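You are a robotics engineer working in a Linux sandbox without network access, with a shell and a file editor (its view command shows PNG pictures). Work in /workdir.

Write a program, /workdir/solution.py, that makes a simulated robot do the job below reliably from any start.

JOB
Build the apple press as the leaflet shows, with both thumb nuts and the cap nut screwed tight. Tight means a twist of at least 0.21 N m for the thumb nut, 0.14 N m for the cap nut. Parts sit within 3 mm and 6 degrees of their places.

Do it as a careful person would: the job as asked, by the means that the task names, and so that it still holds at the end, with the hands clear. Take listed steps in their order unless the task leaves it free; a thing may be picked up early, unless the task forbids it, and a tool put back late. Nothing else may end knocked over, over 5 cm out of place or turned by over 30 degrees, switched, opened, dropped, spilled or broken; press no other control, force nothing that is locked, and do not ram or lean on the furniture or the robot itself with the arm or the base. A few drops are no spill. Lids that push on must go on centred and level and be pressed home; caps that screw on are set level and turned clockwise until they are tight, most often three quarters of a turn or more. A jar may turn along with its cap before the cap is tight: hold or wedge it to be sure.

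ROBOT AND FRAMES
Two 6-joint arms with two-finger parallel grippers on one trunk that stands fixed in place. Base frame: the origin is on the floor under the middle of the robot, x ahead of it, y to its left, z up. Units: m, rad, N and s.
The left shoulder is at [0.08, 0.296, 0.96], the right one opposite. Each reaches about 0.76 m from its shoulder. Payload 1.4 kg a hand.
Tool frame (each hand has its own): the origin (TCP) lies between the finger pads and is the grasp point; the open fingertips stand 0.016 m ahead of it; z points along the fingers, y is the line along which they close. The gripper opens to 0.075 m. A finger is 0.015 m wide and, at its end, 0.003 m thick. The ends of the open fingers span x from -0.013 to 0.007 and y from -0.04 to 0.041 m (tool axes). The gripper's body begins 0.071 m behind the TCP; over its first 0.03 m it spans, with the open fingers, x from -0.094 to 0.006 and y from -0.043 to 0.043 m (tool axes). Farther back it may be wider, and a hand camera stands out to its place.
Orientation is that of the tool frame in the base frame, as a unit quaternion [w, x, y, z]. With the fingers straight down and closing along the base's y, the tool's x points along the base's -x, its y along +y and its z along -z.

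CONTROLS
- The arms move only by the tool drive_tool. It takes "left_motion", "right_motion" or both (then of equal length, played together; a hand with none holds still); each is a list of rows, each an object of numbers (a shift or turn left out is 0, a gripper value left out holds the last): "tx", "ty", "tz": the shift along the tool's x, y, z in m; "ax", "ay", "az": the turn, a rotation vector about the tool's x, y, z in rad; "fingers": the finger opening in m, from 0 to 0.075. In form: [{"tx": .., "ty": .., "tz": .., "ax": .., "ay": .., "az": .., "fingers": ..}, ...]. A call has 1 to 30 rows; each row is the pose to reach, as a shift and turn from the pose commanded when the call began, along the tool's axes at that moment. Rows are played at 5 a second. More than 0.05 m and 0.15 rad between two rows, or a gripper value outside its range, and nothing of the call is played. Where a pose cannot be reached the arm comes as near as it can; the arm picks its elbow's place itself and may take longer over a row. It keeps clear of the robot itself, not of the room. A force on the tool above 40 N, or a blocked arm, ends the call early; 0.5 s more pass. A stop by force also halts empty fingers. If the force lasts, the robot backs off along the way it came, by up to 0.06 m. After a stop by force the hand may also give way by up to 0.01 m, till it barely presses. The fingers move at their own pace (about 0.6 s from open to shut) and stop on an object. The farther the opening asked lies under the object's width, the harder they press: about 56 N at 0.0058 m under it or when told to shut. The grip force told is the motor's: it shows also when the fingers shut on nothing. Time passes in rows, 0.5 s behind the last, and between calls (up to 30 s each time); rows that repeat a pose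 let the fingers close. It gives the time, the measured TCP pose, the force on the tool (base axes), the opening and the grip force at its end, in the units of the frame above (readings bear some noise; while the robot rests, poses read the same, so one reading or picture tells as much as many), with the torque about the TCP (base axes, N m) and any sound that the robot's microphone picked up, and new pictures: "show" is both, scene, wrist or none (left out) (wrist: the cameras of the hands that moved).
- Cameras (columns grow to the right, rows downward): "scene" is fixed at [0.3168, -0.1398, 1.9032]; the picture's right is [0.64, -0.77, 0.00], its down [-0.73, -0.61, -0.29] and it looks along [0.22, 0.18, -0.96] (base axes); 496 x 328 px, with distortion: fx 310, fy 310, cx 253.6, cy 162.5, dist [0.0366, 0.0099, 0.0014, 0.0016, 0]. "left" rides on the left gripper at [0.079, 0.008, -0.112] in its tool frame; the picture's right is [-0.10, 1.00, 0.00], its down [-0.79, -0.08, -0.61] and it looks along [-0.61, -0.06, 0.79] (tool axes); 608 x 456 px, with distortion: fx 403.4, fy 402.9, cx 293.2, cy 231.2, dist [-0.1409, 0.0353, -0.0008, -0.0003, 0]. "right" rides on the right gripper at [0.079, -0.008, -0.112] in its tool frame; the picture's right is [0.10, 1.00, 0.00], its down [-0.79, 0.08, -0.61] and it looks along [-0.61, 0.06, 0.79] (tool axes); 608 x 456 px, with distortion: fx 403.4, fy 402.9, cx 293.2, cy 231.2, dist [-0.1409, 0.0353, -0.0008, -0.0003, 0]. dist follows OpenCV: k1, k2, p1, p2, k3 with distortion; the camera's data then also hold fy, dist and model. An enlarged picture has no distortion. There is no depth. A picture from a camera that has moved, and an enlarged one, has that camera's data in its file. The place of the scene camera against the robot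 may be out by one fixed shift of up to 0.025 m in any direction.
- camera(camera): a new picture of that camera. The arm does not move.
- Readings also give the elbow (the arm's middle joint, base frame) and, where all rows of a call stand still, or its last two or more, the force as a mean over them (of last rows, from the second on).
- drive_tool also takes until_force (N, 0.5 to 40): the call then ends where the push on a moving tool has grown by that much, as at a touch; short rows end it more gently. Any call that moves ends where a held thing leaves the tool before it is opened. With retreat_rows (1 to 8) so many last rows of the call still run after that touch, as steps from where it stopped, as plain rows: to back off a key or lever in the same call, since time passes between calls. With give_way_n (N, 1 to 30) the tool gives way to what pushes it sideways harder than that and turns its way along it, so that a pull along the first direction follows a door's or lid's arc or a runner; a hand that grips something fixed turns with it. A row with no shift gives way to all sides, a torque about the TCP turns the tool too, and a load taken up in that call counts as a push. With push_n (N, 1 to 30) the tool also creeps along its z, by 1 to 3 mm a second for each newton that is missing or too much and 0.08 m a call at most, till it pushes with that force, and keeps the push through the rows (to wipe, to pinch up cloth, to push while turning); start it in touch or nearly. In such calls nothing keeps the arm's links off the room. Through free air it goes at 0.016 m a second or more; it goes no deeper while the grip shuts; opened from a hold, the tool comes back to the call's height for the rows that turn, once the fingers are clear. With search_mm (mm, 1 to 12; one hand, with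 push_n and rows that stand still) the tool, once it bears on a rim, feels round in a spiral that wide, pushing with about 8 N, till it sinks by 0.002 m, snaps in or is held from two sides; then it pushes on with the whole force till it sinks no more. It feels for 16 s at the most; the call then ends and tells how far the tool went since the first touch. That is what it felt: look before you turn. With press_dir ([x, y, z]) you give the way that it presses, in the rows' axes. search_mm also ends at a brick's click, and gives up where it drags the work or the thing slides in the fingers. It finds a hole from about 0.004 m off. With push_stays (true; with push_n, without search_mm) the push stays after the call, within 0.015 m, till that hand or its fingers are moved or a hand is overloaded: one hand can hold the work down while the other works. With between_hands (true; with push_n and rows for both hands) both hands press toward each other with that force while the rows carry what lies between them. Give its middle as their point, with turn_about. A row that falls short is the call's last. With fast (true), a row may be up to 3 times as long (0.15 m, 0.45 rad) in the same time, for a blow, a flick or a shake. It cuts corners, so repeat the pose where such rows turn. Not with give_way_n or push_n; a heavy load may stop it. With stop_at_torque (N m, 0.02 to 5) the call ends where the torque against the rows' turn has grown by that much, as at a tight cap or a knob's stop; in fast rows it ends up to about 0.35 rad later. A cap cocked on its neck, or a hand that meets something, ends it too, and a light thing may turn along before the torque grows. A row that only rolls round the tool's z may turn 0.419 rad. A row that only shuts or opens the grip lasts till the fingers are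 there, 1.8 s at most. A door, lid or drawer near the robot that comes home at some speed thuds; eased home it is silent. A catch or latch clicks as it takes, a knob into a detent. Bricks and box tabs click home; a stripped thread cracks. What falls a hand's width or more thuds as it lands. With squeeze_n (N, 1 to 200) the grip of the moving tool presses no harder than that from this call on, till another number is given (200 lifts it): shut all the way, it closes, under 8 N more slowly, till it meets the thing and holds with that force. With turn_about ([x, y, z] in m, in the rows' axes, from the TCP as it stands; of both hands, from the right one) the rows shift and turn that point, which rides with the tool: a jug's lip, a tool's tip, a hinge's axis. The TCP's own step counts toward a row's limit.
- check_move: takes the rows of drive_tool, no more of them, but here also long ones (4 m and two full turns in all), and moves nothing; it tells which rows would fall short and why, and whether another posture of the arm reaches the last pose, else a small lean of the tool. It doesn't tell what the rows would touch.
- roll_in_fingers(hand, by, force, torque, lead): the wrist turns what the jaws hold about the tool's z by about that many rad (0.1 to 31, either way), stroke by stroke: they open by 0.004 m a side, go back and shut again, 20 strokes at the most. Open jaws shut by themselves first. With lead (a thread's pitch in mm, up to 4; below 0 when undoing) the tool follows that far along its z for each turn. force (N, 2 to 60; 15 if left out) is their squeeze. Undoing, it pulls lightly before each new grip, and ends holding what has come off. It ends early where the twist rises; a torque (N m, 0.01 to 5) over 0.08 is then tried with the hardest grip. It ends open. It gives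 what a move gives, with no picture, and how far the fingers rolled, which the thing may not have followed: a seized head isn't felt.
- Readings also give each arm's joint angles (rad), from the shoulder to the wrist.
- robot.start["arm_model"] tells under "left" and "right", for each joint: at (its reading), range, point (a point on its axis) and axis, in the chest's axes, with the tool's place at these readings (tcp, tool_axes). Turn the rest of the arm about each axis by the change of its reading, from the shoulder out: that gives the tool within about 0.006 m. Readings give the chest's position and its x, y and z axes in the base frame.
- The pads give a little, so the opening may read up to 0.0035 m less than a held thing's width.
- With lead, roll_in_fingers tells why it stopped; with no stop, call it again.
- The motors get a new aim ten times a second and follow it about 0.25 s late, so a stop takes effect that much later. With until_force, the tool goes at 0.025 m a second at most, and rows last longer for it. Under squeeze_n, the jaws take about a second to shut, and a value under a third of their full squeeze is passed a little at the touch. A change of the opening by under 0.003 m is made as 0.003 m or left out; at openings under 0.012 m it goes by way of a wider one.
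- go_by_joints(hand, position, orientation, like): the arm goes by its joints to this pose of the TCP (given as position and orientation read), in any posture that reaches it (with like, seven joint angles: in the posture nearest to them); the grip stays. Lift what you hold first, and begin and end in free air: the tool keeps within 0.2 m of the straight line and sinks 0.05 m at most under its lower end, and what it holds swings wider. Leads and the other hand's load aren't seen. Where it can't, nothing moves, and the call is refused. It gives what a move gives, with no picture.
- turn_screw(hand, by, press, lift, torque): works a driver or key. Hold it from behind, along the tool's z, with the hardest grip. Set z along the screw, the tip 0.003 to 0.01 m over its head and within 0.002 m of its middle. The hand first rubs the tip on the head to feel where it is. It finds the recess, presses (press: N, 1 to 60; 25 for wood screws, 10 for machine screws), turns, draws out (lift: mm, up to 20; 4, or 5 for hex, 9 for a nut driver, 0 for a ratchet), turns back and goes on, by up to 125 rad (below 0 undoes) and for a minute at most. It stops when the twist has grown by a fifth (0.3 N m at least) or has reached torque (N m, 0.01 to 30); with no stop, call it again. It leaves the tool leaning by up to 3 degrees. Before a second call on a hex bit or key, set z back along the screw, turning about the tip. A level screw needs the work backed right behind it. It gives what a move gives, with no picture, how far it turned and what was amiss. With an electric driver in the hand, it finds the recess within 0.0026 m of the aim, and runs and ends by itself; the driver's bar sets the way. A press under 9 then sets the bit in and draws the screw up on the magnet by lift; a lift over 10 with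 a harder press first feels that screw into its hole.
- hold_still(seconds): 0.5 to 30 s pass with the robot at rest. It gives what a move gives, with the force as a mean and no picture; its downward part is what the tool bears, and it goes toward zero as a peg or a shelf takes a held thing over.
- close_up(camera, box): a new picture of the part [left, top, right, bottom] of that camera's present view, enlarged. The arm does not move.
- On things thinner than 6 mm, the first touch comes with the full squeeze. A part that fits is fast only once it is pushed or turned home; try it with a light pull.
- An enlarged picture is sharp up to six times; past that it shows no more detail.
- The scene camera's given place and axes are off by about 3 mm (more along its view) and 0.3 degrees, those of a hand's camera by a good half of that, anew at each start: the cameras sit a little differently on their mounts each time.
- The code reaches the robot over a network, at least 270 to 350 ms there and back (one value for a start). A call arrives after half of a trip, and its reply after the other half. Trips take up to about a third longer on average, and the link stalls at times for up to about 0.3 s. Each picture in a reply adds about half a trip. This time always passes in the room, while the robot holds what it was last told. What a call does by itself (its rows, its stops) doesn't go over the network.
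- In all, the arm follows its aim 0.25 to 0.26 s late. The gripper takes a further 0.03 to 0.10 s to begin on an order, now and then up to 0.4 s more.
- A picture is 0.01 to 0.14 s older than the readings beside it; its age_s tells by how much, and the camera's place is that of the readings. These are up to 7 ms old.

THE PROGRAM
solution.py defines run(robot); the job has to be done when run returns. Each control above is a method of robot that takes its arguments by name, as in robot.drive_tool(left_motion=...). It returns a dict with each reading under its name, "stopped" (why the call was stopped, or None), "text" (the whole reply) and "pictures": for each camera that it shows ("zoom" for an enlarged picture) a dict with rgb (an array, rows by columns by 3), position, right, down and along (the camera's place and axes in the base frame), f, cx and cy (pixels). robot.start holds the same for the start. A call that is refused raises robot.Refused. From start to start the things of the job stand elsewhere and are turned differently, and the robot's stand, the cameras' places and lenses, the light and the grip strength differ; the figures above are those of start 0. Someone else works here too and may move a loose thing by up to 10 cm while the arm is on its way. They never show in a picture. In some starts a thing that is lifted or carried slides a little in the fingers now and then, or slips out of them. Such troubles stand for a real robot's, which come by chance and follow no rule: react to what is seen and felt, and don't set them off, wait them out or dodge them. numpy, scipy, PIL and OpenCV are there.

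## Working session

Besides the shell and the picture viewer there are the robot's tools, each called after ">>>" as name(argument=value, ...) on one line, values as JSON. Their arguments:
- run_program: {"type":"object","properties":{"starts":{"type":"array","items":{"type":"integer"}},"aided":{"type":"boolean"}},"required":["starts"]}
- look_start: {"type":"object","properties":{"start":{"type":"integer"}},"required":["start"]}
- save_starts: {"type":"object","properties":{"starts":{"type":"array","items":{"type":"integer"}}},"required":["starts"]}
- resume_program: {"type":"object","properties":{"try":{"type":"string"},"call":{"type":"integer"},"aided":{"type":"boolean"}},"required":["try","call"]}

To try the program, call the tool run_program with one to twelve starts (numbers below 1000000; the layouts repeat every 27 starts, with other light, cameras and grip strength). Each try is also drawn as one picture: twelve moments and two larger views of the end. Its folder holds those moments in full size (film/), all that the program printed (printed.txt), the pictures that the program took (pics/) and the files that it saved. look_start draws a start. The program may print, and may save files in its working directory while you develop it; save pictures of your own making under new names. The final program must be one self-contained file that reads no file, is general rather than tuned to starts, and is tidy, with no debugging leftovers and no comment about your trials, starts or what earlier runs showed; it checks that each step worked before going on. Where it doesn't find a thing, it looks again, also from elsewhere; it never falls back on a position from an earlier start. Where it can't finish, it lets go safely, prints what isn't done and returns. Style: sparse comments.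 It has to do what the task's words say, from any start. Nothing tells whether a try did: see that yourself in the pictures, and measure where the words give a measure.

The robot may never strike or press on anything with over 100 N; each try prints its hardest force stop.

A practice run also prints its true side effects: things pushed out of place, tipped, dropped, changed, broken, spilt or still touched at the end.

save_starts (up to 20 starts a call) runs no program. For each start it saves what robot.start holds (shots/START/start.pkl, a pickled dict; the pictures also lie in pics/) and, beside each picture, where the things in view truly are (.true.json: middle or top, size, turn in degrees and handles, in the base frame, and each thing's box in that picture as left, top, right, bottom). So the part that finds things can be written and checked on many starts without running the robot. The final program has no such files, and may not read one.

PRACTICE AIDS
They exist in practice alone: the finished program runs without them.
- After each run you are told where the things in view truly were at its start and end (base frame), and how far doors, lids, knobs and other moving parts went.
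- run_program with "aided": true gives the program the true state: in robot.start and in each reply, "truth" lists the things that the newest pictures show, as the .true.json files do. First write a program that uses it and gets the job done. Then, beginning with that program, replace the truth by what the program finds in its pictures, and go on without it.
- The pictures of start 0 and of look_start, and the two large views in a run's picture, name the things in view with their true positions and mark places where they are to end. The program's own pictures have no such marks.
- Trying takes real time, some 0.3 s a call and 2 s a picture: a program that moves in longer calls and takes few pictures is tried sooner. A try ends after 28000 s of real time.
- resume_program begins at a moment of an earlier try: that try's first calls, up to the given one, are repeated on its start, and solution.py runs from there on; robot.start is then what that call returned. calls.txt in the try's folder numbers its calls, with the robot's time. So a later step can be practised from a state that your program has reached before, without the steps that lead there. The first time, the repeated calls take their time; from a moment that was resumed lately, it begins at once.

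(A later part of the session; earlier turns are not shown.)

```bash
cd /workdir; cat tmp/n.sh; ls runs | tail -15; grep -h SETBACK runs/039_start7[46]/printed.txt; tmp/n.sh 039_start74 470 565 | grep -v "  see " | cut -c1-170 | head -120
```

```text
#!/bin/bash
# n.sh RUN FROM [TO]
awk -v a=$2 -v b=${3:-99999} '{n=substr($1,2,length($1)-2)+0; if (n>=a && n<=b) print}' /workdir/runs/$1*/notes.txt | grep -v 'proposal\|None stops so far' | sed 's/ [0-9.]*s$//; s/, / /g; s/  */ /g' | cut -c1-170
038_start50
038_start51
038_start52
039_start54
039_start55
039_start57
039_start61
039_start67
039_start68
039_start69
039_start70
039_start72
039_start74
039_start76
039_start77
[551] 1274s SETBACK the thumb nut does not catch its thread screw
[561] 1314s SETBACK the thumb nut is not where it was reach
[34] 80s SETBACK the stand is not where it was reach
[465] 1100s SETBACK no free way reach
[467] 1138s SETBACK no free way reach
[609] 1510s SETBACK the cap nut is not where it was reach
[470] 1094s nudge [0. 0. 0. 0. 6.1 3.1] [ 0. 0. -1.5 1.7 1. 1.4]
[470] 1094s trim [-0.7 0.4 -0.0 0.6 0.8 -0.3] at 8.1
[471] 1096s nudge [0. 0. 0. 0. 5.3 3. ] [ 0. 0. -2.7 3. 2.4 1.1]
[471] 1096s trim [-0.3 0.3 -0.0 0.6 0.6 -0.2] at 9.0
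[473] 1096s see left f1071 stand: n=41 q=0.66 s=2.4 ok [-0.7 0.7 0.7 0.2 0.2 0.0]
[473] 1096s see left f1071 beam: n=233 q=0.75 s=2.4 ok [-0.4 0.4 0.2 0.4 0.1 -0.0]
[473] 1096s see left f1071 thumb nut: n=188 q=0.66 s=0.7 ok [0.5 -0.9 -0.1 0.1 0.1 -0.3]
[473] 1096s error [-0.3 0.1 16.9 -0.0 1.3 -0.4] sd [0.718 1.34 0.206 0.365 0.269 2.335]
[473] 1096s trim [-0.1 0.2 -0.0 0.7 0.7 -0.4] at 7.9
[474] 1100s swung to 3.0 1 [0.6 0.1 5.7 0.9 0.3 -0.3]
[475] 1103s twist 110 109 None [0.04 -0.05 0.06]
[476] 1105s swung to 18.0 0.0 [6.2 -9.9 17.7 -0.4 -4.3 -108.9]
[481] 1114s see left f1063 stand: n=35 q=0.65 s=0.5 BAD [-0.5 0.1 -0.3 0.1 0.1 0.1]
[481] 1114s see left f1063 beam: n=229 q=0.80 s=1.2 ok [-0.3 0.1 0.2 -0.5 -0.1 0.1]
[481] 1114s see left f1063 thumb nut: n=186 q=0.63 s=0.6 ok [0.1 -0.4 -0.2 0.2 0.1 -0.0]
[481] 1114s error [1.1 0.8 18.5 -1.0 0.6 0.2] sd [0.847 1.411 0.261 0.505 0.334 2.4 ]
[481] 1114s trim [1.2 0.8 -0.0 -0.1 -0.1 0.2] at 9.5
[482] 1118s nudge [ 0. 0. 0. -7.4 -4.2 -9. ] [ 0. 0. -0.1 1.3 -2.6 -3.7]
[482] 1118s trim [1.1 1.2 -0.0 0.1 -0.1 0.0] at 9.2
[483] 1120s nudge [ 0. 0. 0. -7.2 0. 2.3] [ 0. 0. -1.3 0. -0.9 3. ]
[483] 1120s trim [0.7 1.0 -0.0 0.0 0.1 0.1] at 9.5
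[484] 1122s nudge [ 0. 0. 0. -6.7 0. -4.9] [ 0. 0. 2.4 -8.5 0. -3.9]
[484] 1122s trim [0.1 0.1 -0.0 -0.2 0.1 -0.0] at 9.4
[485] 1124s swung to 3.0 1 [0.3 -0.2 5.7 0.1 -0.3 0.0]
[486] 1127s twist 110 109 None [0.07 -0.09 0.15]
[487] 1129s swung to 18.0 0.0 [5.4 -8.3 19.8 -1.8 -4.1 -108.8]
[492] 1138s see left f1049 stand: n=35 q=0.69 s=0.5 ok [-1.2 0.3 -0.5 0.1 0.2 0.1]
[492] 1138s see left f1049 beam: n=228 q=0.79 s=1.8 ok [-0.1 0.3 0.4 -0.4 -0.1 0.0]
[492] 1138s see left f1049 thumb nut: n=183 q=0.63 s=0.5 ok [0.1 -0.3 -0.2 0.2 0.1 0.0]
[492] 1138s error [0.5 -0.3 18.7 -0.6 0.7 0.1] sd [0.781 1.394 0.233 0.507 0.335 2.458]
[492] 1138s trim [0.6 -0.3 -0.0 0.3 0.0 0.1] at 9.7
[493] 1142s swung to 3.0 1 [1.2 -0.8 6.2 0.4 -0.3 0.2]
[494] 1146s twist 110 109 None [0.08 -0.09 0.12]
[495] 1148s swung to 18.0 0.0 [4.1 -9.5 19.3 -1.3 -4.2 -108.5]
[500] 1156s see left f1071 stand: n=34 q=0.68 s=0.3 ok [-0.0 -0.1 -0.1 0.2 0.2 0.0]
[500] 1156s see left f1071 beam: n=222 q=0.79 s=1.4 ok [-0.1 0.3 0.2 -0.4 -0.0 0.0]
[500] 1156s see left f1071 thumb nut: n=189 q=0.63 s=0.6 ok [0.3 -0.4 -0.3 0.1 0.2 0.0]
[500] 1156s error [-1.4 1.8 18.5 -0.5 1.0 -0.3] sd [0.784 1.394 0.222 0.494 0.329 2.519]
[500] 1156s trim [-1.3 1.8 -0.0 0.4 0.3 -0.2] at 9.5
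[501] 1160s nudge [ 0. 0. 0. -6.5 13.4 0. ] [ 0. -2. 7.4 -18.6 8.9 -1.2]
[501] 1160s trim [-1.3 -0.5 -0.0 -0.4 0.3 -0.0] at 10.5
[502] 1162s nudge [ 0. 0. 0. 0. 2. -19.3] [ 0. 0. -1.6 2.2 1.9 -16.9]
[502] 1162s trim [-0.1 -0.0 -0.0 0.0 -0.5 -0.5] at 11.1
[503] 1164s swung to 3.0 1 [0.5 -0.3 5.9 0.2 -0.9 -0.4]
[504] 1168s twist 110 109 None [0.1 -0.04 0.13]
[505] 1170s swung to 18.0 0.0 [5.4 -12.2 17.7 -1.7 -5.1 -108.8]
[510] 1178s see left f1029 stand: n=35 q=0.68 s=0.6 ok [0.5 -0.2 -0.1 0.2 0.0 0.0]
[510] 1178s see left f1029 beam: n=227 q=0.81 s=1.7 ok [0.0 0.2 0.4 -0.4 -0.1 0.0]
[510] 1178s see left f1029 thumb nut: n=184 q=0.65 s=0.6 ok [0.2 -0.2 -0.2 0.2 0.2 0.0]
[510] 1178s error [-0.4 0.7 20.6 -1.0 0.9 0.1] sd [0.77 1.363 0.229 0.494 0.327 2.577]
[510] 1178s trim [-0.2 0.7 -0.0 0.1 0.1 0.1] at 11.6
[511] 1182s swung to 3.0 1 [-0.1 0.4 6.1 0.2 -0.2 0.1]
[512] 1185s twist 110 108 None [0.11 -0.07 0.13]
[513] 1187s swung to 18.0 0.0 [9.7 -4.2 25.1 -1.4 -4.4 -108.4]
[518] 1196s see left f1036 stand: n=36 q=0.71 s=0.6 ok [-0.4 0.5 0.4 0.2 0.1 0.1]
[518] 1196s see left f1036 beam: n=227 q=0.80 s=1.3 ok [-0.0 0.2 0.2 -0.4 -0.0 0.0]
[518] 1196s see left f1036 thumb nut: n=184 q=0.66 s=0.3 ok [-0.0 0.0 -0.2 0.2 0.2 0.0]
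[518] 1196s error [-1.2 0.4 19.1 -0.7 0.8 0.1] sd [0.767 1.349 0.225 0.493 0.326 2.635]
[518] 1196s trim [-1.0 0.4 -0.0 0.3 0.0 0.1] at 10.1
[519] 1200s nudge [0. 0. 0. 0. 7.1 2.1] [ 0.1 -1.5 7.4 -8.6 2.2 -1.3]
[519] 1200s trim [-0.9 0.2 -0.0 0.0 0.0 0.1] at 9.3
[520] 1201s nudge [ 0. 0. 0. 0. 4.6 -2.1] [0. 0. 0. 1.8 1.1 0. ]
[520] 1201s trim [-0.4 0.4 -0.0 0.1 -0.1 0.1] at 9.3
[521] 1203s swung to 3.0 1 [0.2 0.2 5.3 0.3 -0.5 0.2]
[522] 1207s twist 110 108 None [0.09 -0.07 0.13]
[523] 1209s swung to 18.0 0.0 [8.2 -7.2 20.0 -0.8 -4.2 -108.4]
[528] 1217s see left f1030 stand: n=33 q=0.70 s=0.7 ok [0.5 -0.8 -0.5 0.2 0.2 -0.0]
[528] 1217s see left f1030 beam: n=221 q=0.80 s=1.1 ok [-0.0 0.1 0.1 -0.4 -0.0 -0.0]
[528] 1217s see left f1030 thumb nut: n=185 q=0.66 s=0.4 ok [-0.0 0.1 -0.3 0.2 0.1 -0.0]
[528] 1217s error [-0.8 0.2 20.8 -0.9 1.2 -0.3] sd [0.757 1.324 0.227 0.507 0.327 2.692]
[528] 1217s trim [-0.6 0.2 -0.0 0.1 0.3 -0.3] at 11.8
[529] 1221s swung to 3.0 1 [-0.4 -0.2 6.2 0.3 0.0 -0.2]
[530] 1225s twist 110 108 None [0.07 -0.06 0.15]
[531] 1227s swung to 18.0 0.0 [7.4 -6.6 21.7 -0.9 -4.8 -108.5]
[536] 1236s see left f1016 stand: n=35 q=0.69 s=0.4 ok [-0.3 0.5 -0.0 0.2 0.0 0.0]
[536] 1236s see left f1016 beam: n=222 q=0.81 s=1.3 ok [0.0 0.2 0.2 -0.3 -0.1 0.0]
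[536] 1236s see left f1016 thumb nut: n=181 q=0.65 s=0.6 ok [-0.2 0.3 -0.2 0.3 0.1 0.0]
[536] 1236s error [-1.0 0.7 21.0 -1.3 1.0 0.1] sd [0.752 1.315 0.223 0.496 0.33 2.747]
[536] 1236s trim [-0.9 0.7 -0.0 -0.2 0.1 0.1] at 12.0
[537] 1239s nudge [0. 0. 0. 0. 7.8 7.4] [ 0. 0. 0. -1.3 7.5 9.7]
[537] 1239s trim [-0.3 -0.2 -0.0 -0.7 0.2 0.6] at 12.9
[538] 1241s swung to 3.0 1 [0.0 -0.4 6.2 -0.6 -0.2 0.7]
[539] 1245s twist 110 108 None [0.11 -0.01 0.09]
[540] 1247s swung to 18.0 0.0 [8.9 -5.1 19.9 -0.7 -3.0 -107.6]
[545] 1255s see left f1028 stand: n=33 q=0.72 s=0.9 ok [-0.4 -0.6 -1.0 0.1 0.1 0.0]
[545] 1255s see left f1028 beam: n=223 q=0.80 s=1.3 ok [0.0 0.2 0.2 -0.4 -0.0 0.0]
[545] 1255s see left f1028 thumb nut: n=186 q=0.65 s=0.6 ok [-0.4 0.5 -0.0 0.2 0.2 0.0]
[545] 1255s error [-1.0 0.3 21.2 -1.3 1.2 0.2] sd [0.751 1.314 0.221 0.5 0.321 2.766]
[545] 1255s trim [-0.8 0.3 -0.0 -0.2 0.3 0.2] at 12.2
[546] 1259s nudge [0. 0. 0. 0. 5.1 0. ] [ 0.6 -2.9 4.7 -6.4 0. -1.3]
[546] 1259s trim [-1.2 0.2 -0.0 -0.3 0.4 0.1] at 12.6
[547] 1261s nudge [ 0. 0. 0. 0. 6.4 -4.5] [ 0. 0. -3.8 4.9 9.3 0.7]
[547] 1261s trim [0.3 -0.1 -0.0 -0.4 -0.1 0.4] at 14.4
[548] 1263s swung to 3.0 1 [1.2 -0.3 6.6 -0.3 -0.6 0.5]
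[549] 1267s twist 110 108 None [0.11 -0.05 0.12]
[550] 1268s swung to 18.0 0.0 [7.4 -6.2 20.7 -1.2 -3.6 -108.0]
[551] 1274s SETBACK the thumb nut does not catch its thread screw
[553] 1283s lowered to 0.0 2 [-1.2 1.0 0.4 0.1 0.1 0.1] [0.1 -2.2 4.6]
[558] 1297s screw left thumb nut pitch 48 29.378342962949546 -80.62165703705045
[561] 1314s see left f1319 thumb nut: n=306 q=0.54 s=2.3 BAD [-0.6 2.1 3.2 -1.1 -0.5 -0.0]
[561] 1314s SETBACK the thumb nut is not where it was reach
[565] 1328s see right f403 stand: n=134 q=0.76 s=1.3 ok [1.1 -0.3 -0.1 -0.2 -0.3 -0.1]
```

```bash
cd /workdir; cat src/b_shapes.py
```

```text
# ---------------------------------------------------------------- shapes

def ngon(r, n=12, x=0.0, y=0.0, phase=0.0):
    a = phase + np.arange(n) * 2 * np.pi / n
    return np.c_[x + r * np.cos(a), y + r * np.sin(a)]


def octagon(half):
    return ngon(half / np.cos(np.pi / 8), 8, phase=np.pi / 8)


def rect(hx, hy, x=0.0, y=0.0):
    return np.array([[x + hx, y + hy], [x - hx, y + hy], [x - hx, y - hy], [x + hx, y - hy]], float)


def level(outline, z):
    return np.c_[outline, np.full(len(outline), z)]


def turned(outline, a):
    return outline @ turn([0, 0, a])[:2, :2].T


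class Shape:
    """The edges and convex solids of a thing, given in mm and kept in m."""

    def __init__(self):
        self.lines, self.circles, self.cones, self.tori, self.hulls = [], [], [], [], []

    def edge(self, a, b):
        self.lines.append(np.array([a, b], float) * MM)

    def loop(self, outline, z):
        P = level(outline, z)
        for a, b in zip(P, np.roll(P, -1, 0)):
            self.edge(a, b)

    def circle(self, r, z, x=0.0, y=0.0):
        self.circles.append(np.array([x, y, z, r]) * MM)

    def solid(self, *corners):
        self.hulls.append(np.vstack(corners) * MM)

    def prism(self, outline, z0, z1, top=None, ends=(0, 1), ribs=True):
        top = outline if top is None else top
        self.solid(level(outline, z0), level(top, z1))
        for end in ends:
            self.loop((outline, top)[end], (z0, z1)[end])
        if ribs:
            for a, b in zip(level(outline, z0), level(top, z1)):
                self.edge(a, b)

    def cylinder(self, r, z0, z1, x=0.0, y=0.0, ends=(0, 1), solid=True):
        self.cones.append(np.array([x, y, z0, z1, r]) * MM)
        if solid:
            self.solid(level(ngon(r, 16, x, y), z0), level(ngon(r, 16, x, y), z1))
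        for end in ends:
            self.circle(r, (z0, z1)[end], x, y)

    def tube(self, outer, inner, z0, z1, skip=()):
        for k in range(len(outer)):
            if k not in skip:
                piece = np.array([outer[k - 1], outer[k], inner[k], inner[k - 1]])
                self.solid(level(piece, z0), level(piece, z1))

    def done(self):
        self.lines = np.array(self.lines).reshape(-1, 2, 3)
        self.circles = np.array(self.circles).reshape(-1, 4)
        hulls = [ConvexHull(H) for H in self.hulls]
        faces = [np.unique(np.round(H.equations, 7), axis=0) for H in hulls]
        self.faces = np.array([np.resize(F, (max(map(len, faces)), 4)) for F in faces])
        self.low = np.array([H.min(0) for H in self.hulls])
        self.high = np.array([H.max(0) for H in self.hulls])
        self.corners = np.vstack(self.hulls)
        self.centre = (self.low.min(0) + self.high.max(0)) / 2
        self.radius = norm(self.corners - self.centre).max()
        self._triangles = np.vstack([H.points[H.simplices] for H in hulls])
        self._skins = {}
        return self

    def skin(self, step):
        """Points spread over the surface."""
        if step not in self._skins:
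            points = []
            for a, b, c in self._triangles:
                n = int(max(norm(b - a), norm(c - a), norm(c - b)) / (0.7 * step)) + 1
                i, j = np.triu_indices(n + 1)
                points.append(a + np.outer(i, b - a) / n + np.outer(j - i, c - a) / n)
            P = np.vstack([self.corners] + points)
            keep = np.unique(np.round(P / step).astype(int) @ [1, 1 << 10, 1 << 20], return_index=True)[1]
            self._skins[step] = np.vstack([np.unique(self.corners, axis=0), P[keep[keep >= len(self.corners)]]])
        return self._skins[step]

    def outline(self, eye, step):
        """Points and directions along every edge and silhouette, and the edge that each is on."""
        lines = [self.lines]
        for x, y, z0, z1, r in self.cones:
            d = np.hypot(eye[0] - x, eye[1] - y)
            if d > r:
                for side in (-1, 1):
                    a = np.arctan2(eye[1] - y, eye[0] - x) + side * np.arccos(r / d)
                    lines.append([[[x + r * np.cos(a), y + r * np.sin(a), z] for z in (z0, z1)]])
        lines = np.vstack(lines)
        along = lines[:, 1] - lines[:, 0]
        i, t = self._divide(norm(along), step)
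        P, D, E = [lines[i, 0] + t[:, None] * along[i]], [along[i] / norm(along[i])[:, None]], [i]
        i, t = self._divide(2 * np.pi * self.circles[:, 3], step)
        out = np.c_[np.cos(2 * np.pi * t), np.sin(2 * np.pi * t), 0 * t]
        P.append(self.circles[i, :3] + self.circles[i, 3:] * out)
        D.append(np.cross(UP, out))
        E.append(len(lines) + i)
        for R, r, z in self.tori:
            out = level(ngon(1, int(2 * np.pi * R / step) + 1), 0)
            core = R * out + z * UP
            across, height = ((eye - core) * out).sum(1), eye[2] - z
            for side in (-1, 1):
                b = np.arctan2(height, across) + side * np.arccos(np.minimum(r / np.hypot(height, across), 1))
                P.append(core + r * (np.cos(b)[:, None] * out + np.sin(b)[:, None] * UP))
                D.append(np.cross(UP, out))
                E.append(np.full(len(out), len(lines) + len(self.circles) + len(E)))
        return np.vstack(P), np.vstack(D), np.concatenate(E)

    @staticmethod
    def _divide(lengths, step):
        n = (lengths / step + 0.7).astype(int)
        i = np.repeat(np.arange(len(n)), n)
        return i, (np.arange(len(i)) - (np.cumsum(n) - n)[i] + 0.5) / n[i]

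    def hides(self, P, eye, grow=-0.3 * MM):
        """Which of the points lie behind this shape, seen from the eye."""
        V = eye - P
        C = (self.low + self.high) / 2 - eye
        nearest = np.clip(-(V @ C.T) / (V * V).sum(1)[:, None], 0, 1)
        gap = (C * C).sum(1) + 2 * nearest * (V @ C.T) + nearest ** 2 * (V * V).sum(1)[:, None]
        i, k = np.nonzero(gap < (norm(self.high - self.low) / 2 + abs(grow)) ** 2)
        F = self.faces[k]
        a = np.einsum('nfc,nc->nf', F[..., :3], P[i]) + F[..., 3] - grow
        b = np.einsum('nfc,nc->nf', F[..., :3], V[i])
        b[np.abs(b) < 1e-9] = 1e-9
        enter = np.where(b < 0, -a / b, 0).max(1, initial=0)
        leave = np.where(b > 0, -a / b, 1).min(1, initial=1)
        hidden = np.zeros(len(P), bool)
        hidden[i[enter < leave]] = True
        return hidden

    def distance(self, P, radii, cap):
        """The least distance of the spheres from this shape, up to the cap."""
        near = norm(np.maximum(np.maximum(self.low.min(0) - P, P - self.high.max(0)), 0)) < cap + radii
        P, radii = P[near], radii[near]
        box = norm(np.maximum(np.maximum(self.low - P[:, None], P[:, None] - self.high), 0))
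        i, k = np.nonzero(box < cap + radii[:, None])
        F = self.faces[k]
        d = (np.einsum('nfc,nc->nf', F[..., :3], P[i]) + F[..., 3]).max(1, initial=-1)
        return (np.where(d > 0, np.maximum(d, box[i, k]), d) - radii[i]).min(initial=cap)
```

```bash
cd /workdir; tmp/n.sh 039_start74 425 470 | cut -c1-150 | grep -v nudge | head -70; tmp/n.sh 039_start74 551 610 | cut -c1-150 | grep -v "nudge\|ready" | head -70
```

```text
[425] 993s ready 1.4 [0. 1.6 0.3] 0.0573
[428] 994s see left f1750 thumb nut: n=143 q=0.82 s=2.0 ok [0.7 0.5 -0.3 0.0 0.0 0.0]
[428] 994s see right f1133 thumb nut: n=263 q=0.82 s=1.2 ok [-0.6 0.1 0.6 0.3 -0.1 0.0]
[428] 994s see left f1750 stand: n=31 q=0.81 s=1.1 ok [-0.7 0.1 0.1 0.1 -0.0 0.1]
[428] 994s see left f1750 beam: n=282 q=0.69 s=1.5 ok [0.3 0.0 -0.3 -0.2 -0.1 -0.4]
[428] 994s see right f1133 beam: n=327 q=0.58 s=1.7 ok [-0.7 -0.5 0.4 0.2 0.1 -0.0]
[428] 994s height 0.95
[429] 997s closed 28.6 of 29.5 57.7
[430] 1002s twist 130 129 None [-0.08 0.2 0.12]
[432] 1007s ready 0.0 [0.2 1.9 1. ] 0.0574
[433] 1009s closed 29.0 of 29.5 57.9
[434] 1014s twist 130 129 None [0.02 0.29 0.09]
[436] 1019s ready 0.0 [0.3 1.4 0.2] 0.0579
[437] 1020s closed 28.6 of 29.5 58.5
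[438] 1025s drive_tool: stopped in row 12 (right hand): the torque grew by the amount asked; the commanded pose is now the measured one stopped in row
[438] 1025s twist 130 120 stopped in row 12 (right hand): the torque grew by the amount asked; the commanded pose is now the measured one [0.1 -0.06 -
[441] 1030s ready 0.0 [ 0.4 0.6 -0.1] 0.0574
[442] 1032s closed 28.5 of 29.5 58.1
[443] 1033s drive_tool: stopped in row 4 (right hand): the torque grew by the amount asked; the commanded pose is now the measured one stopped in row 
[443] 1033s twist 130 5 stopped in row 4 (right hand): the torque grew by the amount asked; the commanded pose is now the measured one [-0.02 -0.1 -0.
[449] 1039s see left f1748 thumb nut: n=143 q=0.82 s=1.0 ok [-0.0 0.3 -1.1 0.2 0.1 0.0]
[449] 1039s see right f1132 thumb nut: n=251 q=0.76 s=0.7 ok [-0.1 -0.6 0.1 0.1 0.0 -0.1]
[449] 1039s see left f1748 stand: n=33 q=0.79 s=0.2 ok [-0.4 -0.2 0.1 0.1 -0.0 -0.0]
[449] 1039s see left f1748 beam: n=289 q=0.67 s=1.4 ok [0.3 -0.1 -0.5 -0.1 -0.1 0.0]
[449] 1039s see right f1132 beam: n=207 q=0.70 s=1.3 ok [-0.1 -0.1 0.1 0.2 -0.1 0.1]
[449] 1039s STEP nut2
[449] 1039s screw left thumb nut pitch 48 29.361274298358875 -80.63872570164112
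[454] 1062s see left f1355 thumb nut: n=297 q=0.76 s=1.6 ok [-1.5 -1.2 1.6 -0.3 -0.1 -0.1]
[457] 1066s see left f1533 thumb nut: n=326 q=0.75 s=2.2 ok [-0.3 -0.2 1.3 -0.3 -0.0 -0.0]
[458] 1069s reach miss [0. 1. 1.2] [0.0 0.2 -0.0]
[459] 1071s closed 28.3 of 29.5 58.2
[462] 1082s stand by -0.81 [-inf -inf -inf -inf]
[464] 1082s see left f827 stand: n=25 q=0.82 s=1.3 ok [0.7 -1.0 0.8 0.5 0.3 0.2]
[464] 1082s see left f827 beam: n=220 q=0.80 s=1.9 ok [-0.1 1.0 -0.1 0.7 -0.0 -0.1]
[464] 1082s see left f827 thumb nut: n=148 q=0.67 s=2.8 ok [0.7 -1.1 -2.3 7.5 4.4 0.0]
[464] 1082s error [-3.0 -1.5 26.8 7.8 4.6 -0.8] sd [0.914 1.694 0.274 0.525 0.398 2.287]
[468] 1088s see left f1069 stand: n=35 q=0.69 s=1.0 ok [-0.7 -0.3 -0.8 0.1 0.1 0.1]
[468] 1088s see left f1069 beam: n=212 q=0.75 s=1.7 ok [-0.1 0.8 0.2 0.5 -0.0 0.0]
[468] 1088s see left f1069 thumb nut: n=187 q=0.63 s=1.1 ok [0.9 -1.5 -0.1 0.4 -0.1 0.0]
[468] 1088s error [2.3 -0.2 17.9 -0.4 0.3 -0.1] sd [0.827 1.536 0.239 0.489 0.356 2.349]
[468] 1088s trim [2.4 -0.2 -0.0 0.5 -0.3 -0.1] at 8.9
[469] 1092s trim [-0.8 0.4 -0.0 0.6 0.8 -0.4] at 7.7
[470] 1094s trim [-0.7 0.4 -0.0 0.6 0.8 -0.3] at 8.1
[551] 1274s SETBACK the thumb nut does not catch its thread screw
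[553] 1283s lowered to 0.0 2 [-1.2 1.0 0.4 0.1 0.1 0.1] [0.1 -2.2 4.6]
[558] 1297s screw left thumb nut pitch 48 29.378342962949546 -80.62165703705045
[561] 1314s see left f1319 thumb nut: n=306 q=0.54 s=2.3 BAD [-0.6 2.1 3.2 -1.1 -0.5 -0.0]
[561] 1314s SETBACK the thumb nut is not where it was reach
[565] 1328s see right f403 stand: n=134 q=0.76 s=1.3 ok [1.1 -0.3 -0.1 -0.2 -0.3 -0.1]
[566] 1328s recognise thumb nut q=0.81 s=3.0 share=1.00
[566] 1328s see right f1595 thumb nut: n=135 q=0.81 s=3.0 ok [-6.6 6.9 -1.2 0.4 -0.2 -0.7]
[566] 1328s screw left thumb nut pitch 48 29.328223791200557 -80.67177620879944
[570] 1346s see left f1340 thumb nut: n=292 q=0.78 s=3.1 ok [4.2 1.5 2.3 -0.5 0.5 0.9]
[572] 1349s see left f1399 thumb nut: n=305 q=0.71 s=8.7 ok [-4.6 -2.2 0.3 -0.1 -0.0 0.5]
[573] 1352s reach miss [1.7 0.4 2. ] [-0.2 -0.2 -0.1]
[574] 1354s reach miss [ 1.6 -0.1 2.3] [-0.2 -0.2 -0.1]
[576] 1357s closed 28.3 of 29.5 57.6
[579] 1368s stand by -0.81 [np.float64(0.67) -inf -inf -inf]
[582] 1373s see right f1708 stand: n=19 q=0.64 s=2.2 BAD [-0.2 -3.5 -1.3 -0.3 -0.1 0.3]
[582] 1373s see right f1708 beam: n=278 q=0.74 s=2.5 ok [-0.3 -3.0 -1.8 -0.2 -0.1 0.2]
[582] 1373s see left f890 stand: n=25 q=0.81 s=1.3 ok [1.2 -1.2 -0.1 0.4 0.3 0.0]
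[582] 1373s see left f890 beam: n=223 q=0.79 s=2.5 ok [-0.5 0.8 -0.8 0.8 0.1 -0.1]
[582] 1373s see right f1708 thumb nut: n=55 q=0.81 s=1.3 ok [-0.6 1.0 2.3 -0.9 -0.8 0.5]
[582] 1373s see left f890 thumb nut: n=160 q=0.79 s=1.7 ok [-0.3 -0.3 -0.3 0.2 1.1 0.0]
[582] 1373s error [-0.2 3.3 27.7 0.1 0.0 -0.3] sd [0.326 0.466 0.207 0.406 0.321 2.286]
[586] 1378s see right f1772 stand: n=16 q=0.77 s=0.4 BAD [-0.2 0.2 -0.1 0.1 0.2 0.0]
[586] 1378s see right f1772 beam: n=308 q=0.73 s=1.1 ok [0.2 0.1 -0.1 0.1 0.1 0.1]
[586] 1378s see left f969 stand: n=31 q=0.74 s=0.6 ok [-0.3 0.3 0.2 0.3 0.2 0.1]
[586] 1378s see left f969 beam: n=240 q=0.73 s=0.6 ok [-0.1 0.2 -0.1 0.1 0.0 -0.1]
[586] 1378s see right f1772 thumb nut: n=48 q=0.82 s=1.3 ok [0.3 -0.6 0.2 -1.3 -1.0 -0.7]
[586] 1378s see left f969 thumb nut: n=177 q=0.78 s=1.5 ok [-0.1 0.0 -0.3 1.0 0.8 0.2]
[586] 1378s error [-0.6 1.0 19.3 -1.1 0.6 0.1] sd [0.311 0.455 0.195 0.384 0.281 2.344]
[586] 1378s trim [-0.4 1.0 -0.0 -0.1 -0.0 0.1] at 10.3
[587] 1382s trim [-0.4 0.6 -0.0 -0.5 0.3 0.7] at 10.6
[588] 1384s swung to 3.0 1 [0.6 -0.2 9.1 -0.6 -0.1 0.9]
[589] 1388s twist 110 109 None [0.24 0.23 0.13]
[590] 1390s swung to 18.0 0.0 [-0.3 1.0 9.0 0.4 1.0 -108.0]
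[593] 1395s screw left thumb nut pitch 55 39.32822379120056 -90.67177620879946
[595] 1402s see left f1385 stand: n=12 q=0.73 s=1.3 BAD [-1.4 -0.5 -0.4 -0.1 0.0 0.1]
[595] 1402s see left f1385 thumb nut: n=296 q=0.74 s=1.6 ok [0.0 1.8 -0.1 -0.1 0.3 0.1]
[596] 1406s reach miss [-1.7 1.6 5.7] [-0.1 0.1 -0.4]
[598] 1410s reach miss [-2.6 2.3 -4.3] [-0.6 0.2 0.3]
[602] 1413s see right f1750 thumb nut: n=48 q=0.81 s=1.3 ok [0.6 -0.2 -0.6 0.3 -0.0 -0.0]
[602] 1413s see left f1113 thumb nut: n=237 q=0.73 s=1.9 ok [-0.1 0.9 0.7 -0.6 0.5 0.1]
[602] 1413s see right f1750 beam: n=323 q=0.74 s=1.6 ok [0.3 0.5 -0.3 0.1 0.1 -0.0]
[602] 1413s see left f1113 stand: n=17 q=0.47 s=1.2 BAD [0.8 -1.2 0.0 -0.0 0.2 -0.1]
[602] 1413s see left f1113 beam: n=296 q=0.67 s=1.4 ok [-0.3 0.2 0.3 -0.4 -0.2 0.1]
[602] 1413s height 7.66
```

```bash
cd /workdir; tmp/n.sh 039_start76 20 50 | cut -c1-150 | head -50; tmp/n.sh 039_start76 455 480 | cut -c1-150 | head -40;  tmp/n.sh 039_start76 600 625 | cut -c1-150 | head -40
```

```text
[21] 51s see right f403 stand: n=515 q=0.54 s=1.8 BAD [-12.9 1.3 7.4 0.9 0.1 1.6]
[21] 51s see right f403 right hand: n=139 q=0.78 s=0.5 ok [-0.1 -0.0 0.2 0.0 -0.1 0.0]
[23] 57s see right f403 stand: n=151 q=0.56 s=2.1 BAD [-9.5 3.5 -10.0 -1.8 -1.0 -3.0]
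[24] 57s check ring q=0.83 s=1.6 share=0.90 -0.05
[24] 57s see right f1139 ring: n=385 q=0.83 s=1.6 ok [0.0 -0.0 -1.6 -2.5 -0.9 -0.0]
[25] 57s check hoop q=0.79 s=0.8 share=0.95 -0.06
[25] 57s see right f1053 hoop: n=512 q=0.79 s=0.8 ok [-0.0 -0.0 0.7 0.0 -0.0 0.0]
[26] 57s check thumb nut q=0.79 s=0.2 share=1.00 1.19
[26] 57s see right f1594 thumb nut: n=155 q=0.80 s=0.2 ok [0.0 -0.0 0.1 -0.0 0.1 0.1]
[27] 57s check thumb nut q=0.79 s=0.7 share=1.00 0.9
[27] 57s see right f1537 thumb nut: n=150 q=0.79 s=0.7 ok [0.0 -0.0 0.2 0.1 0.3 -0.0]
[28] 57s check cap nut q=0.75 s=1.2 share=1.00 -0.07
[28] 57s see right f1654 cap nut: n=262 q=0.75 s=0.1 ok [0.0 -0.0 -0.0 -0.0 0.0 -0.0]
[30] 70s see right f403 stand: n=205 q=0.55 s=4.5 BAD [-3.5 11.0 2.1 0.6 -0.3 0.8]
[30] 70s see right f403 ring: n=268 q=0.76 s=1.7 ok [0.1 -3.5 -1.2 -0.1 0.2 -0.0]
[31] 70s check wheel q=0.77 s=0.8 share=0.99 -0.06
[31] 70s see right f1012 wheel: n=612 q=0.77 s=0.8 ok [-0.0 -0.0 0.9 -0.1 0.1 0.0]
[32] 70s check plate q=0.77 s=1.7 share=1.00 0.44
[32] 70s see right f1064 plate: n=320 q=0.78 s=1.7 ok [0.0 -0.0 -1.7 0.1 -0.2 0.0]
[32] 70s STEP stand
[34] 80s see left f403 stand: n=287 q=0.51 s=1.5 BAD [-1.8 0.7 0.9 0.5 0.4 -0.0]
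[34] 80s SETBACK the stand is not where it was reach
[38] 92s see right f403 stand: n=542 q=0.52 s=2.9 BAD [-9.5 1.2 4.3 -0.3 0.3 -0.4]
[39] 92s recognise stand q=0.51 s=2.2 share=0.94
[40] 92s check stand q=0.78 s=1.4 share=0.87 0.42
[40] 92s see right f443 stand: n=305 q=0.78 s=1.6 ok [0.2 -0.3 4.0 -0.1 0.2 0.0]
[43] 105s see left f403 stand: n=298 q=0.71 s=1.8 ok [2.9 -4.4 -1.4 0.1 0.2 -0.4]
[45] 108s see left f403 stand: n=279 q=0.69 s=2.2 ok [0.9 0.4 0.8 0.2 0.1 0.0]
[46] 110s reach miss [ 0.4 1.3 -0.3] [-0.0 -0.2 -0.2]
[47] 112s closed 26.9 of 27.0 55.3
[48] 118s hauled [-15.5 -2.2 9.1 -0.1 -4.6 -1.3] [8.9 -5.3 -2.7]
[455] 1074s closed 28.3 of 29.5 55.0
[456] 1075s drive_tool: stopped in row 4 (right hand): the torque grew by the amount asked; the commanded pose is now the measured one stopped in row 
[456] 1075s twist 130 3 stopped in row 4 (right hand): the torque grew by the amount asked; the commanded pose is now the measured one [-0.04 0.05 -0.
[462] 1082s see right f1091 thumb nut: n=232 q=0.78 s=1.7 ok [1.5 -0.7 0.1 0.3 -0.3 -0.1]
[462] 1082s see right f1091 beam: n=270 q=0.63 s=1.6 ok [0.4 -0.4 0.9 0.1 0.1 0.2]
[462] 1082s STEP nut2
[462] 1082s screw left thumb nut pitch 48 41.836137770029154 -88.16386222997085
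[465] 1100s SETBACK no free way reach
[466] 1129s screw left thumb nut pitch 48 41.836137770029154 -88.16386222997085
[467] 1138s SETBACK no free way reach
[468] 1170s screw left thumb nut pitch 48 41.836137770029154 -88.16386222997085
[472] 1186s see left f1363 thumb nut: n=297 q=0.70 s=2.3 ok [1.8 0.5 2.7 -0.1 0.0 0.1]
[475] 1191s see left f1432 thumb nut: n=313 q=0.72 s=2.3 ok [-1.8 -2.0 -0.2 0.1 0.0 -0.2]
[477] 1195s reach miss [ 4. -2.6 6.6] [0.2 -0.7 -0.4]
[478] 1197s reach miss [ 1.3 0.4 -0.8] [0.2 -0.7 -0.3]
[479] 1198s closed 28.3 of 29.5 55.1
[600] 1491s nudge [ 0. 0. 12.3 0. 0. -2.8] [ 0. 0. 18.8 -2.7 0. -2.1]
[600] 1491s trim [-0.4 0.6 -0.0 -0.2 -0.1 -0.7] at 2.6
[601] 1493s swung to 3.0 0.5 [0.2 -0.6 4.4 0.7 0.3 -0.7]
[602] 1496s lowered to 0.0 4 [-0.2 0.6 -0.3 0.0 0.3 0.0] [9.2 7.6 6.2]
[607] 1501s see left f1254 beam: n=160 q=0.74 s=2.7 ok [-0.8 0.7 -0.3 -0.1 0.3 0.1]
[607] 1501s see right f688 beam: n=103 q=0.74 s=2.2 ok [-0.4 -1.0 0.4 -0.1 -0.2 0.2]
[607] 1501s see left f1254 wheel: n=612 q=0.74 s=1.0 ok [0.1 0.5 -0.2 -0.1 0.0 -0.1]
[607] 1501s see right f688 wheel: n=700 q=0.79 s=2.4 ok [-1.0 0.3 0.5 -0.1 -0.2 0.4]
[607] 1501s error [-0.4 0.3 -0.3 -0.1 -0.1 0.1] sd [0.13 0.085 0.1 0.125 0.141 0.19 ]
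[607] 1501s placed wheel [-0.4 0.3 -0.3 -0.1 -0.1 0.1]
[607] 1501s STEP cap
[607] 1501s screw right cap nut pitch 48 69.23518477342967 -0.7648152265703401
[609] 1510s see right f1302 cap nut: n=338 q=0.01 s=1.4 BAD [-1.5 -0.2 -1.6 0.0 0.2 -0.0]
[609] 1510s SETBACK the cap nut is not where it was reach
[613] 1524s see right f403 stand: n=130 q=0.75 s=1.6 ok [-1.9 0.4 -0.0 0.0 0.3 -0.1]
[614] 1524s recognise cap nut q=0.00 s=0.5 share=1.00
[615] 1524s check cap nut q=0.74 s=0.3 share=1.00 -0.06
[615] 1524s see right f1677 cap nut: n=240 q=0.74 s=0.3 ok [-0.0 -0.0 -0.1 -0.0 0.0 -0.0]
[615] 1524s screw right cap nut pitch 48 69.23761002179795 -0.7623899782020441
[617] 1532s see right f1302 cap nut: n=333 q=0.67 s=1.6 ok [0.0 1.6 -0.3 0.0 -0.1 0.1]
[619] 1535s see right f1340 cap nut: n=327 q=0.69 s=0.8 ok [0.2 0.2 -0.5 0.0 -0.1 0.0]
[620] 1538s reach miss [-0. 1.6 1.6] [-0.2 -0.2 0.1]
[621] 1539s closed 25.9 of 26.5 55.2
[623] 1548s stand by -0.58 [np.float64(1.29) -inf -inf -inf]
```

```bash
cd /workdir; tmp/n.sh 039_start70 305 372 | cut -c1-130 | grep -v " see .*\(stave\|stand\|ring\)" | head -90; grep -c "stand by" runs/039*/notes.txt | head -3; grep -h "stand by.*\[-inf" runs/03[89]*/notes.txt | wc -l;  grep -h "stand by" runs/03[89]*/notes.txt | wc -l; grep "stand by -[0-9.]* \[-inf" runs/03[89]*/notes.txt | cut -c1-100
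```

```text
[310] 732s recognise hoop q=0.82 s=3.5 share=0.98
[310] 732s see right f916 hoop: n=476 q=0.82 s=3.5 ok [-11.0 5.9 0.2 -0.2 -0.2 -2.5]
[310] 732s plan right hoop cost 3.3 pitch 48 width 2.8 [-0.063 0. 0.025]
[313] 742s see right f581 hoop: n=459 q=0.76 s=1.8 ok [1.0 2.0 -0.4 -0.0 0.2 -0.0]
[316] 746s see right f592 hoop: n=451 q=0.82 s=1.1 ok [-0.1 0.1 0.2 0.1 0.0 -0.1]
[317] 749s reach miss [-1.2 1.8 0.1] [0.1 0.2 -0.2]
[318] 751s closed 2.6 of 2.8 58.4
[322] 762s stand by -0.64 [np.float64(0.86) np.float64(0.66) np.float64(0.65) np.float64(0.64)]
[325] 767s see left f1031 hoop: n=482 q=0.75 s=1.6 ok [0.1 -0.8 -2.6 0.6 1.0 0.0]
[325] 767s see right f585 hoop: n=417 q=0.79 s=3.7 ok [0.3 1.1 0.8 -0.4 -0.2 -0.0]
[325] 767s error [-1.7 10.0 19.1 3.8 1.5 0.4] sd [0.331 0.406 0.163 0.14 0.132 0.253]
[330] 776s see left f1041 hoop: n=489 q=0.75 s=1.1 ok [0.2 -0.6 -0.0 0.1 -0.0 -0.2]
[330] 776s see right f587 hoop: n=418 q=0.81 s=2.7 ok [0.0 0.9 0.4 -0.2 -0.2 -0.1]
[330] 776s error [-2.9 6.7 16.9 1.3 0.3 0.1] sd [0.298 0.371 0.153 0.133 0.127 0.208]
[330] 776s trim [-3.0 6.8 -0.0 1.4 0.4 0.1] at 1.4
[331] 781s nudge [ 0. 0. 0. -34.8 -11. 4.1] [ 0. 0. -4.1 10. 0. -1.1]
[331] 781s trim [-3.7 7.6 -0.0 1.7 0.6 0.1] at 1.5
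[332] 783s nudge [ 0. 0. 0. -39.5 -11.1 4.3] [ 0. 0. -1.3 0.8 0. -0.2]
[332] 783s trim [-3.5 7.4 -0.0 1.7 0.6 0.1] at 1.9
[333] 785s nudge [ 0. 0. 0. -38.6 -11.1 4.3] [ 0. 0. 0. -1.6 0. 2.9]
[333] 785s trim [-3.5 7.3 -0.0 1.6 0.7 0.2] at 2.0
[334] 787s nudge [ 0. 0. 0. -36.6 -11.2 0. ] [ 0. 0.2 -2.4 2.4 -7.1 0. ]
[334] 787s trim [-4.5 6.3 -0.0 1.5 1.0 -0.1] at 2.6
[335] 789s nudge [ 0. 0. 0. -36.1 -4.2 0. ] [ 0. 0.4 -0.1 0. 0. 0. ]
[335] 789s trim [-4.5 6.3 -0.0 1.5 1.0 -0.1] at 2.5
[336] 791s nudge [ 0. 0. 0. -36. -4.2 0. ] [ 0. 0. 0.4 -1.5 0. 0. ]
[336] 791s trim [-4.4 6.1 -0.0 1.4 0.9 -0.1] at 2.6
[337] 793s nudge [ 0. 0. 0. -35. -4.2 0. ] [ 0. 0.3 -1.7 2.2 0. 0. ]
[337] 793s trim [-4.4 6.1 -0.0 1.5 1.0 -0.1] at 2.8
[338] 795s nudge [ 0. 0. 0. -35.1 -4.2 0. ] [ 0. 0. 1. -2.4 -0.6 0. ]
[338] 795s trim [-4.3 5.9 -0.0 1.4 0.9 -0.1] at 2.8
[339] 797s nudge [ 0. 0. 0. -33.9 -3.6 0. ] [ 0. 0. 0. 0.3 -0.9 0. ]
[339] 797s trim [-4.5 5.8 -0.0 1.4 1.0 -0.1] at 2.7
[340] 799s nudge [ 0. 0. 0. -34.2 -2.7 0. ] [ 0. 0.6 -1.4 1.6 -1.6 0. ]
[342] 799s see left f1044 hoop: n=490 q=0.74 s=4.7 ok [-0.0 0.1 -0.4 0.2 0.5 -0.1]
[342] 799s see right f587 hoop: n=418 q=0.82 s=2.3 ok [-0.4 0.4 -0.1 -0.2 -0.1 0.0]
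[342] 799s error [-4.3 5.5 17.5 1.2 1.2 -0.2] sd [0.318 0.369 0.157 0.131 0.129 0.239]
[342] 799s trim [-4.5 5.7 -0.0 1.4 1.4 -0.2] at 2.0
[343] 804s nudge [ 0. 0. 0. -32.6 -2.6 -3.7] [ 0. 0. 0.2 1.1 0. -9.2]
[343] 804s trim [-4.1 5.5 -0.0 1.5 1.1 -0.5] at 2.2
[344] 806s nudge [ 0. 0. 0. -33.8 -2.7 5.3] [ 0. 0. 0.5 -1.2 1.7 3.8]
[344] 806s trim [-4.0 5.8 -0.0 1.5 1.1 -0.3] at 2.0
[345] 808s nudge [ 0. 0. 0. -32.8 -4.5 0. ] [ 0. 0.2 -0.8 1. -3. 0. ]
[345] 808s trim [-4.5 5.4 -0.0 1.4 1.2 -0.4] at 2.1
[346] 810s nudge [ 0. 0. 0. -32.9 -1.5 0. ] [ 0. 1.4 -2.7 2.8 0. 0. ]
[346] 810s trim [-4.4 5.4 -0.0 1.5 1.3 -0.4] at 2.0
[347] 812s nudge [ 0. 0. 0. -32.5 -1.5 0. ] [ 0. 0. 0. 0. -2.1 0. ]
[347] 812s trim [-4.8 5.1 -0.0 1.4 1.4 -0.5] at 2.1
[348] 814s nudge [ 0. 0. 0. -32.5 0. 0. ] [-0.2 0. 3.5 -2.5 3.4 0. ]
[348] 814s trim [-4.4 5.8 -0.0 1.5 1.2 -0.4] at 1.1
[349] 816s nudge [ 0. 0. 0. -34.1 -3.2 0. ] [-0.8 1.5 -6.6 7.2 -4.3 -3.8]
[349] 816s trim [-4.5 5.3 -0.0 1.5 1.4 -0.6] at 2.1
[350] 818s nudge [ 0. -17.5 19.1 -57.3 0. 8.1] [ 0. -6.7 26.9 -37.6 1.2 1.6]
[350] 818s trim [-3.6 4.7 -0.0 0.7 0.6 -0.5] at 0.5
[351] 820s nudge [ 0. -13.8 0. -29.9 -1.6 6.7] [-0.7 0. -3.3 1.6 -1.2 5.7]
[351] 820s trim [-3.5 4.6 -0.0 0.6 0.9 -0.3] at 1.3
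[352] 822s nudge [ 0. -12.3 0. -27.1 -2.2 0. ] [ 0. 0. -4.2 10.1 0. 0. ]
[353] 824s swung to 7.5 0.5 [-2.0 2.1 14.9 0.6 0.8 -0.7]
[354] 826s swung to 27.5 0.0 [-1.8 3.8 23.5 0.4 0.2 -0.5]
[359] 830s see left f1037 hoop: n=482 q=0.74 s=1.1 ok [0.2 -0.5 0.3 0.0 -0.1 -0.1]
[359] 830s see right f587 hoop: n=421 q=0.82 s=2.4 ok [-0.1 0.8 0.1 -0.1 -0.1 0.0]
[359] 830s error [-4.7 8.4 17.3 1.8 0.2 0.1] sd [0.349 0.426 0.162 0.153 0.148 0.226]
[359] 830s trim [-4.9 8.6 -0.0 2.0 0.4 0.1] at 1.8
[360] 836s nudge [ 0. 0. 0. -48.4 -9.3 10.4] [ 0.1 0. 0.3 -2. -3.9 12.3]
[360] 836s trim [-6.0 8.2 -0.0 1.8 0.9 0.5] at 1.5
[361] 838s nudge [ 0. 0. 0. -47.3 -5. 0. ] [ 0. 0. 0. -8.1 -2.6 0. ]
[361] 838s trim [-5.3 6.6 -0.0 1.5 0.8 0.4] at 2.9
[362] 840s nudge [ 0. 0. 0. -39.4 -2.4 0. ] [ 0. 0. -1.6 -0.4 -0. 0.2]
[362] 840s trim [-5.0 6.2 -0.0 1.4 0.8 0.4] at 3.6
[363] 842s nudge [ 0. 0. 0. -37.2 -2.4 0. ] [ 0. 0. -2.1 4.1 -0. 0. ]
[363] 842s trim [-5.2 6.5 -0.0 1.5 0.9 0.4] at 3.8
[364] 844s nudge [ 0. 0. 0. -38.8 -2.4 0. ] [ 0. 0. 1.7 2.3 0. -0.4]
[364] 844s trim [-5.8 7.2 -0.0 1.6 0.9 0.4] at 2.7
[365] 846s nudge [ 0. 0. 0. -42.9 -2.4 0. ] [ 0. 0. -0.6 0.7 0. 0. ]
[365] 846s trim [-5.8 7.2 -0.0 1.6 1.0 0.4] at 2.9
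[366] 848s nudge [ 0. 0. 0. -42.9 -2.4 0. ] [ 0.1 0. 0.4 -6.1 1.5 0.1]
[366] 848s trim [-4.8 6.4 -0.0 1.5 0.8 0.4] at 3.6
[367] 850s nudge [ 0. 0. 0. -37.5 -3.6 0. ] [0.3 0. 0.3 0.9 0. 0. ]
[367] 850s trim [-5.1 6.5 -0.0 1.5 0.8 0.4] at 3.4
[368] 852s nudge [ 0. 0. 0. -38.7 -2.8 0. ] [ 0. 0. -0.8 4. 0. 0. ]
[368] 852s trim [-5.6 7.0 -0.0 1.6 0.9 0.4] at 3.1
[369] 854s nudge [ 0. 0. 0. -41.7 -2.8 0. ] [ 0. 0. -1.7 2.5 -2. 0. ]
[371] 854s see left f1051 hoop: n=483 q=0.74 s=3.5 ok [0.2 -0.1 -0.3 0.1 0.3 -0.1]
[371] 854s see right f587 hoop: n=422 q=0.82 s=3.3 ok [-0.3 0.5 -0.1 0.0 0.2 0.0]
[371] 854s error [-6.1 6.5 18.1 1.4 0.9 0.2] sd [0.321 0.384 0.148 0.142 0.136 0.201]
[371] 854s trim [-6.3 6.7 -0.0 1.6 1.1 0.2] at 2.6
[372] 859s nudge [ 0. 0. 0. -41.5 0. -4.2] [ 0. 0. 0. -6.1 3.3 -9. ]
[372] 859s trim [-4.4 5.8 -0.0 1.6 0.5 0.0] at 3.9
runs/039_start54/notes.txt:0
runs/039_start55/notes.txt:17
runs/039_start57/notes.txt:16
5
381
runs/038_start48/notes.txt:[464] 1165s   stand by -0.81 [-inf, -inf, -inf, -inf]
runs/038_start49/notes.txt:[515] 1275s   stand by -0.85 [-inf, -inf, -inf, -inf]
runs/038_start51/notes.txt:[449] 1054s   stand by -0.81 [-inf, -inf, -inf, -inf]
runs/039_start74/notes.txt:[462] 1082s   stand by -0.81 [-inf, -inf, -inf, -inf]
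runs/039_start76/notes.txt:[481] 1210s   stand by -0.69 [-inf, -inf, -inf, -inf]
```

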